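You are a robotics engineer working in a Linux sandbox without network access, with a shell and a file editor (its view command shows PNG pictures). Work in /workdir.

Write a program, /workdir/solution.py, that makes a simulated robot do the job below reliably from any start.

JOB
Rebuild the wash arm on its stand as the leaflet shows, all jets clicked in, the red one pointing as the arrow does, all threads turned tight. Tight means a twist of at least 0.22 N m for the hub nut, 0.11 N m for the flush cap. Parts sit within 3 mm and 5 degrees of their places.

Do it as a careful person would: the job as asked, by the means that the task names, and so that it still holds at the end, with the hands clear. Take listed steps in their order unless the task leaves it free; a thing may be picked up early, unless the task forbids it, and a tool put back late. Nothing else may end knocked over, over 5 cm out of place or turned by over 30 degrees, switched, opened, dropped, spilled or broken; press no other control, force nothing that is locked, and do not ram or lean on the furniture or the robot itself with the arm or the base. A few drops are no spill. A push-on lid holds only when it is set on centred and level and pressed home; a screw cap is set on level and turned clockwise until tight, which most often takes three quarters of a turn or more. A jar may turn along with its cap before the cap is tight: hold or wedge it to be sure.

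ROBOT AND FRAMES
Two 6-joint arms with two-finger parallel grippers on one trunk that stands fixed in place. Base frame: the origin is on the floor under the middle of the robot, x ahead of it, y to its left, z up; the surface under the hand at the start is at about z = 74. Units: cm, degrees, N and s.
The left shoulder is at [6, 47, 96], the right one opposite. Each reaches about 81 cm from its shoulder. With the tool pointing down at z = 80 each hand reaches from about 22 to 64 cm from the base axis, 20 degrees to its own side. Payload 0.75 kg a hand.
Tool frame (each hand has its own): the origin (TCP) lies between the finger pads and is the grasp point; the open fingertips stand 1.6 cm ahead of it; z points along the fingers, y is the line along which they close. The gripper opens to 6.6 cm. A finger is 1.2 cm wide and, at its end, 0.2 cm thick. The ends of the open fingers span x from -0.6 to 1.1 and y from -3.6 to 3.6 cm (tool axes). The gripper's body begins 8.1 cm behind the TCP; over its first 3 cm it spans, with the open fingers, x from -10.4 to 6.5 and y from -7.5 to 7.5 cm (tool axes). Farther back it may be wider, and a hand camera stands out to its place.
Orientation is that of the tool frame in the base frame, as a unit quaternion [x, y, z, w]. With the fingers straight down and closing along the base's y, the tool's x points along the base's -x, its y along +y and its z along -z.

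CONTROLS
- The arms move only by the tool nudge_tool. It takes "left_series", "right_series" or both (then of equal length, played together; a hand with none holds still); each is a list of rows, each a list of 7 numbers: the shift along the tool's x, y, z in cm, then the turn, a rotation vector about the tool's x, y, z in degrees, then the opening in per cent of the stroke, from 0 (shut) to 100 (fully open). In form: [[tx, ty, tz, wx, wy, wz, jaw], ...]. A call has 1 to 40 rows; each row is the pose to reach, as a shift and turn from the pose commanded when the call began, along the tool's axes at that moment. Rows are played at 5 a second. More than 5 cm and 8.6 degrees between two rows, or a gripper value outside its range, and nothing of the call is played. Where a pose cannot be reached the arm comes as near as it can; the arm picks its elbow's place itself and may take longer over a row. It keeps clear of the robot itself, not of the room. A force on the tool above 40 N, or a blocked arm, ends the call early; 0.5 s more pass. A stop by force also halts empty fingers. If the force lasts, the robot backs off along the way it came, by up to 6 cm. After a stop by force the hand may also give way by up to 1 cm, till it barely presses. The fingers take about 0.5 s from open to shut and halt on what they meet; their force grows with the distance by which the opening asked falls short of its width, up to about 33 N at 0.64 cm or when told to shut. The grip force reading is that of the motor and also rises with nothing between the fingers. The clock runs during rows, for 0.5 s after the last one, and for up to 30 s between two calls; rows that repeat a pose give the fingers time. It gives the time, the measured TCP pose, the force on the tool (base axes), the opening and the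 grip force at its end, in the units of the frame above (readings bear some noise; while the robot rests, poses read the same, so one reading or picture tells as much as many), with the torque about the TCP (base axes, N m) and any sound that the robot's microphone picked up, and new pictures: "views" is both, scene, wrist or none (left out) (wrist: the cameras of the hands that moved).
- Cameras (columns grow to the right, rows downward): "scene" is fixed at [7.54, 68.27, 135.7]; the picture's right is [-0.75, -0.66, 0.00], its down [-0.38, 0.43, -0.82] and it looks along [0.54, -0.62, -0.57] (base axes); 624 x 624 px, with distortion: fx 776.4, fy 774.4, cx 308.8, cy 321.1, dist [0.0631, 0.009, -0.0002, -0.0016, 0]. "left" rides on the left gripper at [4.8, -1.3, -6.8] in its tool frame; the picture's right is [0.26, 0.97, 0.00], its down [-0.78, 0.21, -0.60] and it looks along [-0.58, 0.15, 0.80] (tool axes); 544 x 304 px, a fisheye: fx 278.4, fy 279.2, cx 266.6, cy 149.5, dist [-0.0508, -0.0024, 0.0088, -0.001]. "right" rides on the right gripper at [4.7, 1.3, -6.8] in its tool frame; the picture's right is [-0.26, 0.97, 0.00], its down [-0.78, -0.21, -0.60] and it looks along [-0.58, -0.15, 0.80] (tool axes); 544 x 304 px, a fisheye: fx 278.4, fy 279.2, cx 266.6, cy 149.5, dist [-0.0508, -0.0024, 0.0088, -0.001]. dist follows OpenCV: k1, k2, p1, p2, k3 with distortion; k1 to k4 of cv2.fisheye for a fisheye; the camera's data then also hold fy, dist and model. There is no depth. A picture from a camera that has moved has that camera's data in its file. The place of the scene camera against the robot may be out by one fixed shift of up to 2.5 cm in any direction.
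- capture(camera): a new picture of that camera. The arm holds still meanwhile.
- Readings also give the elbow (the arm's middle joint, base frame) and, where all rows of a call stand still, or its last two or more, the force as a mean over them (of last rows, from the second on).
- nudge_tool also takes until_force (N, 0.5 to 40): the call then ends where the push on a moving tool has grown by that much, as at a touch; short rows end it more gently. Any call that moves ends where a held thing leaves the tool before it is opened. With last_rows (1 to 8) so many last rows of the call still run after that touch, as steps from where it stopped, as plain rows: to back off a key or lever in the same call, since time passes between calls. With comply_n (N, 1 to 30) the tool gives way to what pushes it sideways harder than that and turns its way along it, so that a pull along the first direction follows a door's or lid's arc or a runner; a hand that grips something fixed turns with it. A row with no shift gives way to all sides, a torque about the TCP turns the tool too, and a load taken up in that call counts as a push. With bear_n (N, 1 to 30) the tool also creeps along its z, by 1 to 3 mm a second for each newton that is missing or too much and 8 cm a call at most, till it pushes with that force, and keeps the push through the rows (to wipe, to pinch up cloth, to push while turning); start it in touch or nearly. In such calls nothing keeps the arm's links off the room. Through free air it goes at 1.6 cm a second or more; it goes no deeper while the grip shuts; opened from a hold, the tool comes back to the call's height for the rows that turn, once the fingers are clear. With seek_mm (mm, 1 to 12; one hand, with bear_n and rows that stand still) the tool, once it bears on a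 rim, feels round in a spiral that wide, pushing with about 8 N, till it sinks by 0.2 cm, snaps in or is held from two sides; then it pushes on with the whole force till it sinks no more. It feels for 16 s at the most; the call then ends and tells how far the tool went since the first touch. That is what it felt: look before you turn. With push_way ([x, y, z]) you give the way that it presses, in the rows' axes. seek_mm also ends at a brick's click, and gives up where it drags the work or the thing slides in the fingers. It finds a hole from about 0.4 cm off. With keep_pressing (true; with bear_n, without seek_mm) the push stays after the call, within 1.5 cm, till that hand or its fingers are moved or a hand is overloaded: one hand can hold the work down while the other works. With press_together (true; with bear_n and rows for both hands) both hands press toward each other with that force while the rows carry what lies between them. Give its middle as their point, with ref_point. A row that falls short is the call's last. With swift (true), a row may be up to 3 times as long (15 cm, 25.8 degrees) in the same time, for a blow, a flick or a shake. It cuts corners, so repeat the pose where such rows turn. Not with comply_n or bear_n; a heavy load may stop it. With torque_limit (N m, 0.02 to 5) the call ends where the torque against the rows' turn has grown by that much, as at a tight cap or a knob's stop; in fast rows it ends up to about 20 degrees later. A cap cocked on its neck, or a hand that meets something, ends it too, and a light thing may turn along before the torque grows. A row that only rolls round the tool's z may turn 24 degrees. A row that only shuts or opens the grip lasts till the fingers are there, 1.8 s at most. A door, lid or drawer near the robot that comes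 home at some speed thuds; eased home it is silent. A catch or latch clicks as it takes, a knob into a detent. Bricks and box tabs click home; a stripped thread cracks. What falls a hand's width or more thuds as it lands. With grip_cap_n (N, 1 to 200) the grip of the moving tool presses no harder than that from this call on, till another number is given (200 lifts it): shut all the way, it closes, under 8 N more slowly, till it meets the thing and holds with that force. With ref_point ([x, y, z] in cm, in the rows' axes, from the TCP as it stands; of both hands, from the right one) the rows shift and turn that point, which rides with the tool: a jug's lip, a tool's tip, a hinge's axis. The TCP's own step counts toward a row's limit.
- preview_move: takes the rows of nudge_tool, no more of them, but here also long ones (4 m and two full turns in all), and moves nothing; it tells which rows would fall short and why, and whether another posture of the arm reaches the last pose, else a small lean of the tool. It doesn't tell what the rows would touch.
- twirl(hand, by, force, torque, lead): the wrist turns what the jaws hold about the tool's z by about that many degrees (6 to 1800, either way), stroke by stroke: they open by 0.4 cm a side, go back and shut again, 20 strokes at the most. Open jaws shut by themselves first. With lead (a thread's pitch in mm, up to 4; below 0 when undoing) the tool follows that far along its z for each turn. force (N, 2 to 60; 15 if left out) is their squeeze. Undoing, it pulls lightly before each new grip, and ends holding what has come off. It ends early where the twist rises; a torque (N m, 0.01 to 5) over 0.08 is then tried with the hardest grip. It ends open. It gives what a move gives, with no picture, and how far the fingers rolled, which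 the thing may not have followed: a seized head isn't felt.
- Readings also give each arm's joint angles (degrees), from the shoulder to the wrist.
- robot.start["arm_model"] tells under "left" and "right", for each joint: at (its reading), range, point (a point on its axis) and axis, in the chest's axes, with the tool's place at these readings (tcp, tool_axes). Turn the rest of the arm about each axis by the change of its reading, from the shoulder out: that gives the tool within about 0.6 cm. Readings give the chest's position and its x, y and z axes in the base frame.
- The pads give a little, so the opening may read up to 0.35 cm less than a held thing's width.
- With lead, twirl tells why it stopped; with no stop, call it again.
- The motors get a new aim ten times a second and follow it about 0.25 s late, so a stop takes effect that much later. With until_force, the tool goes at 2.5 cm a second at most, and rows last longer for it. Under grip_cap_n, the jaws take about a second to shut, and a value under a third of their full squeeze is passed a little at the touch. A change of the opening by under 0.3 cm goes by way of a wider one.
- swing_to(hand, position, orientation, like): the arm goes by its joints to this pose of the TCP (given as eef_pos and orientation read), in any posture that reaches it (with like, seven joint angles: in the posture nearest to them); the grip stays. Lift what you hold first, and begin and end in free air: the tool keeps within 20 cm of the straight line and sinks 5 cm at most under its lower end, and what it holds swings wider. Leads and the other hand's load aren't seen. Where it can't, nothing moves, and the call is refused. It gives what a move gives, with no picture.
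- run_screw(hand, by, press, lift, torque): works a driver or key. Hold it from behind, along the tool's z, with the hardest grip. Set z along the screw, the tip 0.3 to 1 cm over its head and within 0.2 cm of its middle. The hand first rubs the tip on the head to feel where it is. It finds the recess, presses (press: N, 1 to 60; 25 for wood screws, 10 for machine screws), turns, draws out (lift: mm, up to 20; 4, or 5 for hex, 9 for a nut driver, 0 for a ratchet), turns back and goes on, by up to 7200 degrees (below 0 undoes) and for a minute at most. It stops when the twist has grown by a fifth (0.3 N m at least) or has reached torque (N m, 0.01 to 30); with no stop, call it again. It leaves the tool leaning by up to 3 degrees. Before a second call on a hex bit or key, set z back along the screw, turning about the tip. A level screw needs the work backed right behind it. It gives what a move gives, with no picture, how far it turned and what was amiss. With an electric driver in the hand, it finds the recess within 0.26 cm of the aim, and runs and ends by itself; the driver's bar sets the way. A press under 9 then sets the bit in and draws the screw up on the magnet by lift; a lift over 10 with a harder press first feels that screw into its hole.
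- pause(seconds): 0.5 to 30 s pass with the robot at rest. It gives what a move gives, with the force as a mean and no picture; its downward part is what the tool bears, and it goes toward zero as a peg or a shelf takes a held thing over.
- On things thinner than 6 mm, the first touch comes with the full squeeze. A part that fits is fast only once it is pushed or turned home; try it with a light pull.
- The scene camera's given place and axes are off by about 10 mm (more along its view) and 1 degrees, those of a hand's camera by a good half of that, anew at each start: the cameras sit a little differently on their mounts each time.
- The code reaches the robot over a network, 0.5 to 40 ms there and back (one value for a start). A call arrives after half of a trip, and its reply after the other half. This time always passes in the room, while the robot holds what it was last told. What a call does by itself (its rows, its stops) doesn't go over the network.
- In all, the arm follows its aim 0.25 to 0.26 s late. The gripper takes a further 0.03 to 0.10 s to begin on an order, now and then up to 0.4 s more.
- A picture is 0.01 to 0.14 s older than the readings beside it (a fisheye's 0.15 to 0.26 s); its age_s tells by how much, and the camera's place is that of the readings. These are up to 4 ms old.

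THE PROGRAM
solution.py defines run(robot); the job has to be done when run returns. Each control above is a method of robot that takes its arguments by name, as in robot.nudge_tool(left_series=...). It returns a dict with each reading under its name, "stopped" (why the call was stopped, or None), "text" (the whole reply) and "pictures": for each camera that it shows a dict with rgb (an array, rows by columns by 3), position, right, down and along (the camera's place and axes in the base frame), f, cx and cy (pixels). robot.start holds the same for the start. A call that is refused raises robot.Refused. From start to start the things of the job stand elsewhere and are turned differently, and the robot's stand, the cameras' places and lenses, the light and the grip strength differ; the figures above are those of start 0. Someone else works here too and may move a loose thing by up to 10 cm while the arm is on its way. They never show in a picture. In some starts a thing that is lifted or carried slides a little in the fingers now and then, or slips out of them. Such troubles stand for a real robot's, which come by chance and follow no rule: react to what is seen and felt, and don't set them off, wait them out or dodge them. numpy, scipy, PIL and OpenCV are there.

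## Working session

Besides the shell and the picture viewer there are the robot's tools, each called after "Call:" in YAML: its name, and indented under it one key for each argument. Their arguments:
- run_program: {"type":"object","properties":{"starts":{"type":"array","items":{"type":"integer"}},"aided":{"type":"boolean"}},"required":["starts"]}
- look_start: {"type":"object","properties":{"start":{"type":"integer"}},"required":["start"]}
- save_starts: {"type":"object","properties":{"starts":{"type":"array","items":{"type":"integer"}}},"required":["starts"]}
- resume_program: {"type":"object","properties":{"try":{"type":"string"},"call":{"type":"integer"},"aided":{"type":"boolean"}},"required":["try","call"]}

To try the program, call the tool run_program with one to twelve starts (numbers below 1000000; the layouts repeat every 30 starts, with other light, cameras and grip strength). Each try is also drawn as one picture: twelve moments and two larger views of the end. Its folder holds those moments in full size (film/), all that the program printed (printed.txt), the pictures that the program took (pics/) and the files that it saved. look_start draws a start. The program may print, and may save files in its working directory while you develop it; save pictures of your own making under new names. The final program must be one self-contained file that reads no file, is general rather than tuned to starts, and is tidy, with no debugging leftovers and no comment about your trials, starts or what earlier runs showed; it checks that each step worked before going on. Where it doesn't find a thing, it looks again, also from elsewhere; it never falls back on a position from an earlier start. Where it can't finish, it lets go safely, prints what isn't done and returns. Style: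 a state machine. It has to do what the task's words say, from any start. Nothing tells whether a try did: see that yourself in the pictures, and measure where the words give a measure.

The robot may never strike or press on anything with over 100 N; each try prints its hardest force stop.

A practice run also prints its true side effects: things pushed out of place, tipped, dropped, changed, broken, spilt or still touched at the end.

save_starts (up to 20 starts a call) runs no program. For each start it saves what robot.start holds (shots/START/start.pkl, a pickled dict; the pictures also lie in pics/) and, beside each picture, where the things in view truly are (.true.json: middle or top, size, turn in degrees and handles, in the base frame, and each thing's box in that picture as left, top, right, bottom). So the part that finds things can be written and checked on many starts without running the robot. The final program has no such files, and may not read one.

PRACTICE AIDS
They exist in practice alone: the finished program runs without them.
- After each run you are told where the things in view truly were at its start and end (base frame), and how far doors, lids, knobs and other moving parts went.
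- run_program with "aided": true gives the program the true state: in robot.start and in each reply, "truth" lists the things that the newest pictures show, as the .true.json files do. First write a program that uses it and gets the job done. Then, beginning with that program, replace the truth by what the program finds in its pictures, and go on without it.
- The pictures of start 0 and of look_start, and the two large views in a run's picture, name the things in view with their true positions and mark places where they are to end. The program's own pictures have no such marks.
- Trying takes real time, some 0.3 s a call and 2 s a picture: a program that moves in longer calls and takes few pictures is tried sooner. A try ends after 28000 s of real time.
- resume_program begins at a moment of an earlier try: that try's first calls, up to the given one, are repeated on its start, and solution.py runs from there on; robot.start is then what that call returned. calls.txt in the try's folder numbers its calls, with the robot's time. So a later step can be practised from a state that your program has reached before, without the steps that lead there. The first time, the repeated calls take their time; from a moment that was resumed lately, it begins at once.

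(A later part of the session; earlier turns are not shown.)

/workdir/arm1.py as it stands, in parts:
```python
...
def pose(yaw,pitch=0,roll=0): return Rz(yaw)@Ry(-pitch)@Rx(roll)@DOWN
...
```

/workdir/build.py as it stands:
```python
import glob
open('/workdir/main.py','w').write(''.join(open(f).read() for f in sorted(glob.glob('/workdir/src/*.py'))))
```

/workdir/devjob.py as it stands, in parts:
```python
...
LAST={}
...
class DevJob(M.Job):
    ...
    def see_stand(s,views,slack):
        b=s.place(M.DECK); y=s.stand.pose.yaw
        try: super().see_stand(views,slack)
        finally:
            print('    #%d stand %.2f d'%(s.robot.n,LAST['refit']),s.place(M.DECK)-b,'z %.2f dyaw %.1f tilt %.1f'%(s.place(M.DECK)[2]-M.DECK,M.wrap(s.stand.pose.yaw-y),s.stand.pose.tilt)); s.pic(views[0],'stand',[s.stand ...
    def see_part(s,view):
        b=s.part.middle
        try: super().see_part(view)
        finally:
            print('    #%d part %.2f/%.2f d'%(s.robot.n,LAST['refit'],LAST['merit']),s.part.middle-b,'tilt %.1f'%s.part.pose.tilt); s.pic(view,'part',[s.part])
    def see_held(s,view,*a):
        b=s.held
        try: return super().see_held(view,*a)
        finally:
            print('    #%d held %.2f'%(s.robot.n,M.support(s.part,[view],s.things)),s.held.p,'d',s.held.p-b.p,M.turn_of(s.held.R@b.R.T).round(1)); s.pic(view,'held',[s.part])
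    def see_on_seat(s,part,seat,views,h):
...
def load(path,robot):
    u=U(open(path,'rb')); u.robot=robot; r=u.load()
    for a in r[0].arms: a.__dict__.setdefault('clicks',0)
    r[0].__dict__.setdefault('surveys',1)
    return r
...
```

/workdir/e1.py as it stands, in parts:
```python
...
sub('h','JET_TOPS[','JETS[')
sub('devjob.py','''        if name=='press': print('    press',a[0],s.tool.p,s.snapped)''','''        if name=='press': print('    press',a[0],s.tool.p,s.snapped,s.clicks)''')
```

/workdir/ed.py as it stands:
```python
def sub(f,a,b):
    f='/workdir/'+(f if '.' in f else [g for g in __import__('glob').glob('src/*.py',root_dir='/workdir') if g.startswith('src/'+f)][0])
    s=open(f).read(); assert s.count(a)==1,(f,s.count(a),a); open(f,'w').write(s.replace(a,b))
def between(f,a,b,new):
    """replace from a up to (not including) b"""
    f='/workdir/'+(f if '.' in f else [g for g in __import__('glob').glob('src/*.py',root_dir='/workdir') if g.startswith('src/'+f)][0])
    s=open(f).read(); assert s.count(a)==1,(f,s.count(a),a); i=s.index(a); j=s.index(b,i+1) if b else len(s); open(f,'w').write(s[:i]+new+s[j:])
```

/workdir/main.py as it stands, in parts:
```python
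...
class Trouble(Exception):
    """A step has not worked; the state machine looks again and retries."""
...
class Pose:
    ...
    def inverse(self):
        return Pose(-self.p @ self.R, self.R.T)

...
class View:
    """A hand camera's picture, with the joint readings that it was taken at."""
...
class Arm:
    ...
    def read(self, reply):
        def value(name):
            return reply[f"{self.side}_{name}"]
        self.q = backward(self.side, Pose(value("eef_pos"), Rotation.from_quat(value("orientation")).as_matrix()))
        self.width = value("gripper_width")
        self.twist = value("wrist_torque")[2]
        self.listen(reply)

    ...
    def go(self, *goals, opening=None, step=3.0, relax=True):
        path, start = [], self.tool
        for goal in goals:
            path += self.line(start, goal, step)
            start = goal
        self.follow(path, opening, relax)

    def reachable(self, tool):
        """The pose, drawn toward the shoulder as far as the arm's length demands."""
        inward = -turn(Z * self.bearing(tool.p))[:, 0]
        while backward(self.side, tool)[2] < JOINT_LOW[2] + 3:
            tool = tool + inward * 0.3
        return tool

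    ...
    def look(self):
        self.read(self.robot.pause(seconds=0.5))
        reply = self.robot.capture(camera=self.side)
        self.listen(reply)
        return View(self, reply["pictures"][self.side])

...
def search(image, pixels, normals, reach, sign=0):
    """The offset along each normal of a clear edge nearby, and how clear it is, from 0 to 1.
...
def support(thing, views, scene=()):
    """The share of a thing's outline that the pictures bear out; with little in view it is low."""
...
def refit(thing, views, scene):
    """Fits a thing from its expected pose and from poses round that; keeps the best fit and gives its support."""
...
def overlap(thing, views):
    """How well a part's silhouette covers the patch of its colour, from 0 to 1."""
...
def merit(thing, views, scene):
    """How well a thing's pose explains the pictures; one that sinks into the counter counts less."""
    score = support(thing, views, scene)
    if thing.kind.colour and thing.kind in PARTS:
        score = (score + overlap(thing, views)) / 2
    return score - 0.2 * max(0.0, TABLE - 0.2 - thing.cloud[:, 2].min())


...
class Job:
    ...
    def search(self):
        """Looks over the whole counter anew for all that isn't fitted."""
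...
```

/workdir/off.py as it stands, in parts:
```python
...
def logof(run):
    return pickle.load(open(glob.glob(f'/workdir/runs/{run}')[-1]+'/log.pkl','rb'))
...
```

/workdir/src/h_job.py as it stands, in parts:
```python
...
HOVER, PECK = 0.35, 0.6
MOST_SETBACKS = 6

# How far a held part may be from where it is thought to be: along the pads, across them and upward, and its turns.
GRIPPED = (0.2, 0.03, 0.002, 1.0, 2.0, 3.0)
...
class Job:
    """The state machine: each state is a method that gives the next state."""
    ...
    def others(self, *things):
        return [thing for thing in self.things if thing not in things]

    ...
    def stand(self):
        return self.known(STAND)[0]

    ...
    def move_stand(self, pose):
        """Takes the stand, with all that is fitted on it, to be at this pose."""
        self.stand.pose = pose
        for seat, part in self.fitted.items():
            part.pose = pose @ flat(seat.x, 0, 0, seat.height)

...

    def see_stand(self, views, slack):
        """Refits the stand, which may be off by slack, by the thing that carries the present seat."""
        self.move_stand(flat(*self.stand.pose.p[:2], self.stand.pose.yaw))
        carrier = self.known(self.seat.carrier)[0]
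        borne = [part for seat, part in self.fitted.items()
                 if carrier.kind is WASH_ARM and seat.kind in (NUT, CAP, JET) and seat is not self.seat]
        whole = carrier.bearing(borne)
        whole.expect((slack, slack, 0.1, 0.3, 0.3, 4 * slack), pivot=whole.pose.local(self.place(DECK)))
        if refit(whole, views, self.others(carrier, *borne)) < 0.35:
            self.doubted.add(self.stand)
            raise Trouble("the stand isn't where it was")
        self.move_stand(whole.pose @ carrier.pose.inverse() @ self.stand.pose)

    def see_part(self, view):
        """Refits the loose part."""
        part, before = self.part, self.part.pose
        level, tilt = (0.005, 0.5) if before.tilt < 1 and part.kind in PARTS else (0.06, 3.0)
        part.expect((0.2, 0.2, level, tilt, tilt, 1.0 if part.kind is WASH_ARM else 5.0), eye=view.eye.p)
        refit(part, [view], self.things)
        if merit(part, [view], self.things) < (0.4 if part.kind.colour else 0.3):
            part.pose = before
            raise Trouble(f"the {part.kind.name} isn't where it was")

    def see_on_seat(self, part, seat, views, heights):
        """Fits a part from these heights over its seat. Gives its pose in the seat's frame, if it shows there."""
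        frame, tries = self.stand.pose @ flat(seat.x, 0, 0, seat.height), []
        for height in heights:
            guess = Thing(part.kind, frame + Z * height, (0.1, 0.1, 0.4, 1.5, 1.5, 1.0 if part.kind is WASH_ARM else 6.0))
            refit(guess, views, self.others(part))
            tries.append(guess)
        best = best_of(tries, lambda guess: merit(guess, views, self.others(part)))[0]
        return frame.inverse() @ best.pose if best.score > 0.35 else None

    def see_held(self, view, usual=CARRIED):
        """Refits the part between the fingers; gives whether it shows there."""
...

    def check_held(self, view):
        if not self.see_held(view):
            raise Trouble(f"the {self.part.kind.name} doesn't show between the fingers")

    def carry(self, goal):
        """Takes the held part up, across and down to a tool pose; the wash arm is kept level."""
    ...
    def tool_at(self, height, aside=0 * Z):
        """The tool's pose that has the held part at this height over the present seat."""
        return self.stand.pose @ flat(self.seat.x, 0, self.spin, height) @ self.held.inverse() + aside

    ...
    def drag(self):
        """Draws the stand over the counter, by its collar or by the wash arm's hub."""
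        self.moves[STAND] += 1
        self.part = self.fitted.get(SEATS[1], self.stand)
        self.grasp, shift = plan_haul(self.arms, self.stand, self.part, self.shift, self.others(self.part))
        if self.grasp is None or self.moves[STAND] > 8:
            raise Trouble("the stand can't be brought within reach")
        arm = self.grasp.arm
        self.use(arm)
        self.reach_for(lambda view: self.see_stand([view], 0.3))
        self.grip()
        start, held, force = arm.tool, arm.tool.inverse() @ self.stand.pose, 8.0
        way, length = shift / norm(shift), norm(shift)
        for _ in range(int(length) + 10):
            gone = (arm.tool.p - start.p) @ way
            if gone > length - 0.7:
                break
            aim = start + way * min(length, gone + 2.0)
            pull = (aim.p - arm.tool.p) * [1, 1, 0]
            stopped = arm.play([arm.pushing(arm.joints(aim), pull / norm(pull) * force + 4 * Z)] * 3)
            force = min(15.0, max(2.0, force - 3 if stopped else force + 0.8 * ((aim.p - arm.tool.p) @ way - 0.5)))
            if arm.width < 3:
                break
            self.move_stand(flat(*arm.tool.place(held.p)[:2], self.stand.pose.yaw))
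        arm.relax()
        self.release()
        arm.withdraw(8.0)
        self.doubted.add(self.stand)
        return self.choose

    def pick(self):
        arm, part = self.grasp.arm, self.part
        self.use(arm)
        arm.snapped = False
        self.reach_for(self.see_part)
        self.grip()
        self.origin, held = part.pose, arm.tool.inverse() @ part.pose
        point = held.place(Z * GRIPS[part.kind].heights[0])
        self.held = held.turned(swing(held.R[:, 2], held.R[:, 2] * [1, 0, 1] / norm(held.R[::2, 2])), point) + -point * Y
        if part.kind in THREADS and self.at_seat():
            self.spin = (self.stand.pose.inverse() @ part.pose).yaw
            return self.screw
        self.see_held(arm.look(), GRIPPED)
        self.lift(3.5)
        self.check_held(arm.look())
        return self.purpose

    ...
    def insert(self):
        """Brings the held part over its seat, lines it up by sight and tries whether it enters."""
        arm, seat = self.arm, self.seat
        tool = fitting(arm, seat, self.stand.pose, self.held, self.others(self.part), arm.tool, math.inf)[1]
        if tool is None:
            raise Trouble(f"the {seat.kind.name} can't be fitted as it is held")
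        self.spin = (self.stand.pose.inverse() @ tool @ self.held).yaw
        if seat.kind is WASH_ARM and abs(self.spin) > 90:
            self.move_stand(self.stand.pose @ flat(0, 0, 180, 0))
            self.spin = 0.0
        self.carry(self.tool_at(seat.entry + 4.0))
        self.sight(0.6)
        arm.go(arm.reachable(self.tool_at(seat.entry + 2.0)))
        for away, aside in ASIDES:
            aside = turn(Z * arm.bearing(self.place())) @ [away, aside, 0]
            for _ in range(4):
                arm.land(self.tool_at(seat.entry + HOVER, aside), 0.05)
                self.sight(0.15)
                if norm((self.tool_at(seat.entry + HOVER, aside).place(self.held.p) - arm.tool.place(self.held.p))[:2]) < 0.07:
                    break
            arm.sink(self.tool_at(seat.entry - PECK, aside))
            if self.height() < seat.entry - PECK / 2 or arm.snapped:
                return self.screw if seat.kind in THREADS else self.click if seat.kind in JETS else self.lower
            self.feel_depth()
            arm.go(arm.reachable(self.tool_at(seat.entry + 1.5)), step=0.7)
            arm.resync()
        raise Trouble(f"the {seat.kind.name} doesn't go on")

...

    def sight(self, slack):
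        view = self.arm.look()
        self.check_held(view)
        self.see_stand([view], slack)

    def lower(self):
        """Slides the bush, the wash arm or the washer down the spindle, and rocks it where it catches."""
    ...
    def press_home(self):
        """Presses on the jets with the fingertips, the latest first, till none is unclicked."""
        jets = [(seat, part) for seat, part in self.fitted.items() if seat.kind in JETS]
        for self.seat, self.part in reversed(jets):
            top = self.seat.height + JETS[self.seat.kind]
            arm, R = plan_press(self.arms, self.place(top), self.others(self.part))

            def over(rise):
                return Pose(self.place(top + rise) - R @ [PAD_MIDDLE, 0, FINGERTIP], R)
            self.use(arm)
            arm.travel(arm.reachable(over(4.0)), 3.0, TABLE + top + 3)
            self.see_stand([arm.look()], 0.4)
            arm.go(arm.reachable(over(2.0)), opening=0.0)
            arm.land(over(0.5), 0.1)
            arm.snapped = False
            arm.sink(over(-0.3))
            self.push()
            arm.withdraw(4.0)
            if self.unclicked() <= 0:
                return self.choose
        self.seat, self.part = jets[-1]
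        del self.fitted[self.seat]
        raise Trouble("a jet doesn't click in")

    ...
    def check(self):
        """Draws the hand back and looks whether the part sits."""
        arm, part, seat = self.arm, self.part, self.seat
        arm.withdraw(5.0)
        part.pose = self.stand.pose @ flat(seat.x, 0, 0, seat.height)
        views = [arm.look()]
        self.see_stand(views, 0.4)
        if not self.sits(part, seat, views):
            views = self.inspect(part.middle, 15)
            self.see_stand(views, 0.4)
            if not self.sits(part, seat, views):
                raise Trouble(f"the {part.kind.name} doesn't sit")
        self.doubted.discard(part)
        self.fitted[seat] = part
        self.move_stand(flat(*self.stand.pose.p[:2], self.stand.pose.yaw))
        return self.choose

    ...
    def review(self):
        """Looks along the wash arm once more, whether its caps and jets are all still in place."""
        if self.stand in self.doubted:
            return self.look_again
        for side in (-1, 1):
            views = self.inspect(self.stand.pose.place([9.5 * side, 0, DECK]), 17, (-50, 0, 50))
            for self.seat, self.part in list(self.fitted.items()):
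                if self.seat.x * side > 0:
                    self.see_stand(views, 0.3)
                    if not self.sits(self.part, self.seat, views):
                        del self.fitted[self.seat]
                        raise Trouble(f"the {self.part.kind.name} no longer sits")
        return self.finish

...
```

```bash
cd /workdir; export OMP_NUM_THREADS=1 OPENBLAS_NUM_THREADS=1; cat > e3.py <<'EOF'
from ed import sub, between
sub('h','''        refit(part, [view], self.things)
        if merit(part, [view], self.things) < (0.4 if part.kind.colour else 0.3):
''','''        score = refit(part, [view], self.things)
        if ((score + overlap(part, [view])) / 2 - 0.05 if part.kind.colour else score) < BORNE_OUT:
''')
sub('h','''        """Refits the stand, which may be off by slack, by the thing that carries the present seat."""''',
'''        """Refits the stand, which may be off by slack, by what carries the present seat. Gives how well that shows."""''')
sub('h','''        if refit(whole, views, self.others(carrier, *borne)) < 0.35:
            self.doubted.add(self.stand)
            raise Trouble("the stand isn't where it was")
        self.move_stand(whole.pose @ carrier.pose.inverse() @ self.stand.pose)
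''','''        score = refit(whole, views, self.others(carrier, *borne))
        if score > BORNE_OUT:
            self.move_stand(whole.pose @ carrier.pose.inverse() @ self.stand.pose)
        return score

    def check_stand(self, views, slack, least=BORNE_OUT):
        if self.see_stand(views, slack) < least:
            self.doubted.add(self.stand)
            raise Trouble("the stand isn't where it was")
''')
s=open('src/h_job.py').read()
for a in ('self.see_stand([view], 0.3)','self.see_stand([arm.look()], 0.4)','self.see_stand(views, 0.4)','self.see_stand(views, 0.3)'):
    assert a in s; s=s.replace(a,a.replace('see_stand','check_stand'))
open('src/h_job.py','w').write(s)
sub('h','''MOST_SETBACKS = 6
''','''MOST_SETBACKS = 6
BORNE_OUT = 0.35    # the support from which a fit is believed
''')
sub('h','''best.score > 0.35 else''','''best.score > BORNE_OUT else''')
sub('h','''        self.carry(self.tool_at(seat.entry + 4.0))
        self.sight(0.6)
''','''        self.carry(self.tool_at(seat.entry + 4.0))
        if self.see_stand(self.sight(), 0.6) < BORNE_OUT:
            arm.go(arm.reachable(self.tool_at(seat.entry + 8.0)))
            self.check_stand(self.sight(), 0.6)
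''')
sub('h','''                self.sight(0.15)
''','''                self.check_stand(self.sight(), 0.15, least=0.15)
''')
sub('h','''    def sight(self, slack):
        view = self.arm.look()
        self.check_held(view)
        self.see_stand([view], slack)

''','')
sub('h','''    def check_held(self, view):
        if not self.see_held(view):
            raise Trouble(f"the {self.part.kind.name} doesn't show between the fingers")
''','''    def sight(self):
        """Takes a picture and checks that the part is still held."""
        view = self.arm.look()
        if not self.see_held(view):
            raise Trouble(f"the {self.part.kind.name} doesn't show between the fingers")
        return [view]
''')
sub('h','''        self.check_held(arm.look())
''','''        self.sight()
''')
sub('devjob.py','''        try: super().see_stand(views,slack)''','''        try: return super().see_stand(views,slack)''')
sub('devjob.py',"""(s.robot.n,LAST['refit'],LAST['merit']),s.part.middle-b""","""(s.robot.n,LAST['refit'],M.overlap(s.part,[view]) if s.part.kind.colour else 0),s.part.middle-b""")
sub('devjob.py',"""    def see_held(s,view,*a):
        b=s.held
        try: return super().see_held(view,*a)
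        finally:
            print('    #%d held %.2f'%(s.robot.n,M.support(s.part,[view],s.things))""","""    def see_held(s,view,*a):
        b=s.held
        try: return super().see_held(view,*a)
        finally:
            print('    #%d held %.2f/%.2f'%(s.robot.n,M.support(s.part,[view],s.things),LAST['refit'])""")
EOF
python3 e3.py; python3 build.py; cat > t41.py <<'EOF'
import sys,re,glob,numpy as np, main as M, devjob as DJ
from off import logof
np.set_printoptions(precision=2,suppress=True,linewidth=220)
for a in sys.argv[1:]:
    run,k=a.split('#'); k=int(k); L=logof(run); d=glob.glob('runs/'+run)[-1]
    J,st=DJ.load(f'{d}/snap/{k}.pkl',None); arm=J.arm; arm.read(L[k-1][2]); v=M.View(arm,L[k][2]['pictures'][arm.side])
    b=J.stand.pose
    print(a,st,['%.2f'%M.Job.see_stand(J,[v],s) for s in (.15,.6)],J.stand.pose.p-b.p,end=' moved:')
    for sh in ([3,0,0],[0,4,0],[-2,-2,0],[5,5,0]):
        J.move_stand(b+np.array(sh)); print(' %.2f'%M.Job.see_stand(J,[v],.15),end='')
    print()
EOF
python3 t41.py 035*158#787 035*163#547 035*163#593 035*164#239 035*166#410 035*166#731 035*166#1915 035*150#149; grep -B14 "wash arm doesn't show" runs/035_start1{54,66}/out.txt | cut -c15-120
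```

```text
035*158#787 recover ['0.60', '0.60'] [-0.03  0.08  0.06] moved: 0.13 0.12 0.16 0.10
035*163#547 recover ['0.31', '0.30'] [0. 0. 0.] moved: 0.16 0.15 0.03 0.08
035*163#593 recover ['0.28', '0.29'] [0. 0. 0.] moved: 0.05 0.10 0.02 0.15
035*164#239 recover ['0.29', '0.39'] [ 0.11 -0.37  0.02] moved: 0.17 0.16 0.09 0.16
035*166#410 recover ['0.34', '0.39'] [0.2  0.89 0.02] moved: 0.28 0.01 0.06 0.03
035*166#731 recover ['0.31', '0.33'] [0. 0. 0.] moved: 0.04 0.12 0.06 0.02
035*166#1915 recover ['0.54', '0.53'] [-0.02 -0.03 -0.09] moved: 0.07 0.24 0.23 0.03
035*150#149 recover ['0.12', '0.12'] [0. 0. 0.] moved: 0.03 0.22 0.26 0.08
154/out.txt-    #164 on seat bearing bush 0 0.40 [-0.11  0.01  0.03] tilt 1.0 yaw 0.1
154/out.txt-[164 t=289.1] choose bearing bush 0.0 l 04:59:38
154/out.txt-[164 t=289.1] plan_fitting wash arm 0.0 l 04:59:38
154/out.txt-    plan left wash arm [65.22 36.89 76.41] tilt 0 lean 5 cost 15.3 open 6.0 q [  -9.   62.   4
154/out.txt-[164 t=289.1] pick wash arm 0.0 l 04:59:38
154/out.txt-    #168 part 0.59/0.59 d [ 0.02 -0.01 -0.04] tilt 1.5
154/out.txt-    land n3 miss [ 0.06 -0.08  0.08]
154/out.txt-    #174 part 0.59/0.59 d [0.01 0.   0.08] tilt 0.4
154/out.txt-    sink miss [-0.13 -0.13 -0.06]
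154/out.txt-    grip 0.00 -> 4.31 [65.04 37.2  77.4 ] 
154/out.txt-    #178 held 0.54 [0.24 0.01 2.54] d [ 0.11  0.01 -0.08] [-0.   0.2  0.1]
154/out.txt-    #185 held 0.57 [0.26 0.   2.59] d [ 0.03 -0.01  0.05] [ 0.5  1.1 -1.7]
154/out.txt-[185 t=323.2] insert wash arm 0.0 l 05:00:55
154/out.txt-    #188 held 0.09 [0.26 0.   2.59] d [0. 0. 0.] [0. 0. 0.]
154/out.txt:wash arm, insert: the wash arm doesn't show between the fingers

166/out.txt-    plan left wash arm [45.05 41.17 75.63] tilt 1 lean 0 cost 3.5 open 6.0 q [ -8.  30. 109.  
166/out.txt-[310 t=543.9] pick wash arm 0.0 r 05:07:27
166/out.txt-    #314 part 0.55/0.55 d [ 0.01 -0.01  0.03] tilt 0.3
166/out.txt-    land n3 miss [-0.    0.08  0.08]
166/out.txt-    #320 part 0.44/0.44 d [-0.02  0.03  0.01] tilt 0.4
166/out.txt-    sink miss [0.12 0.01 0.06]
166/out.txt-    grip 0.00 -> 4.30 [45.36 41.16 76.5 ] 
166/out.txt-    #324 held 0.44 [ 0.29 -0.01  2.4 ] d [-0.02 -0.01 -0.1 ] [0.1 0.3 0.1]
166/out.txt-    #328 held 0.45 [0.29 0.02 2.4 ] d [0.   0.03 0.  ] [-0.4 -0.2  0.3]
166/out.txt-[328 t=569.3] insert wash arm 0.0 l 05:08:10
166/out.txt-    #331 held 0.45 [0.26 0.04 2.43] d [-0.03  0.02  0.03] [ 0.4 -0.2  0.2]
166/out.txt-    #331 stand 0.49 d [-0.17  0.62 -0.01] z 73.99 dyaw -0.2 tilt 0.0
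166/out.txt-    land n4 miss [ 0.02 -0.15  0.47]
166/out.txt-    #338 held 0.12 [0.26 0.04 2.43] d [0. 0. 0.] [0. 0. 0.]
166/out.txt:wash arm, insert: the wash arm doesn't show between the fingers
```

```bash
cd /workdir; cat > t42.py <<'EOF'
import sys,re,glob,numpy as np
np.set_printoptions(precision=2,suppress=True,linewidth=220)
for d in sorted(glob.glob('runs/%s*'%sys.argv[1])):
    t=open(d+'/out.txt').read(); B=re.split(r'^(?=\[\d+ t=)',t,flags=re.M); last=''
    for i,b in enumerate(B):
        h=b.split('\n')[0]
        if ' check ' in h: last=h.split()[-2]
        if re.search(' insert '+sys.argv[2],h):
            S=re.findall(r'stand (\S+) d \[(.*?)\]',b+''.join(B[i+1:i+3]))
            print(d[-3:],last,'->',h.split()[-2],' | '.join('%s %s'%(s,np.array(v.split(),float)[:2]) for s,v in S))
EOF
python3 t42.py 035 "wash arm"
```

```text
150 l -> l 0.48 [-0.04  0.1 ] | 0.57 [ 0.01 -0.08] | 0.57 [-0.01 -0.03] | 0.55 [0.02 0.05] | 0.60 [0.01 0.09]
152 l -> l 0.64 [-0.  0.] | 0.62 [ 0.04 -0.02] | 0.62 [-0.03  0.  ] | 0.61 [-0.   -0.01] | 0.62 [0.01 0.02] | 0.56 [0.   0.05]
153 l -> l 0.39 [-0.03 -0.06] | 0.43 [0.02 0.03] | 0.45 [-0.01 -0.03] | 0.53 [-0.04  0.12]
154 l -> l 
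154 l -> l 0.54 [0.01 0.07] | 0.48 [ 0.26 -0.01] | 0.52 [-0.08  0.01] | 0.50 [0.02 0.01] | 0.53 [-0.22 -0.13]
155 l -> l 0.45 [0.03 0.05] | 0.62 [-0.   -0.02] | 0.53 [-0.    0.04] | 0.55 [-0.   -0.05] | 0.51 [0.02 0.05] | 0.61 [-0.02 -0.06]
158 l -> l 0.50 [-0.1   0.05] | 0.48 [ 0.02 -0.17] | 0.51 [-0.07  0.01] | 0.50 [0.09 0.02] | 0.49 [ 0.01 -0.  ] | 0.46 [ 0.13 -0.05]
159 r -> l 0.62 [-0.11  0.11] | 0.67 [ 0.02 -0.02] | 0.66 [ 0.11 -0.04]
162 r -> l 0.48 [0.07 0.09] | 0.51 [-0.04  0.01] | 0.47 [-0.02  0.01] | 0.49 [-0.01 -0.01] | 0.56 [-0.07 -0.  ]
163 l -> l 0.40 [0.04 0.04] | 0.46 [-0.02  0.  ] | 0.47 [ 0.01 -0.01] | 0.62 [-0.1   0.12]
164 r -> l 0.63 [0.26 0.82] | 0.29 [-0.01  0.01]
164 r -> l 0.58 [-0.03  0.01] | 0.45 [ 0.03 -0.04] | 0.44 [-0.04 -0.04] | 0.50 [0.04 0.09] | 0.44 [-0.03 -0.09] | 0.48 [0.03 0.15]
165 l -> l 0.53 [0.09 0.46] | 0.52 [-0.03 -0.16] | 0.57 [-0.04 -0.09] | 0.56 [ 0.   -0.03] | 0.54 [ 0.01 -0.07] | 0.72 [-0.04 -0.18]
166 r -> l 0.49 [-0.17  0.62]
166 r -> l 0.61 [0.03 0.36] | 0.46 [ 0.3  -0.03] | 0.43 [0.29 0.02] | 0.34 [0.02 0.  ]
166 r -> l 0.60 [ 0.04 -0.28] | 0.56 [-0.01  0.22] | 0.53 [0.  0.1] | 0.51 [-0.03  0.01] | 0.51 [0.01 0.02] | 0.54 [-0.03  0.  ]
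```

```bash
cd /workdir; wc -l src/*.py; ls runs | tail -20
```

```text
   173 src/a_base.py
   142 src/b_camera.py
   211 src/c_arm.py
   195 src/d_shapes.py
   322 src/e_fit.py
   273 src/f_find.py
   346 src/g_plan.py
   648 src/h_job.py
  2310 total
033_start140
033_start141
033_start144
033_start145
033_start146
033_start147
033_start149
034_start118
035_start150
035_start152
035_start153
035_start154
035_start155
035_start158
035_start159
035_start162
035_start163
035_start164
035_start165
035_start166
```

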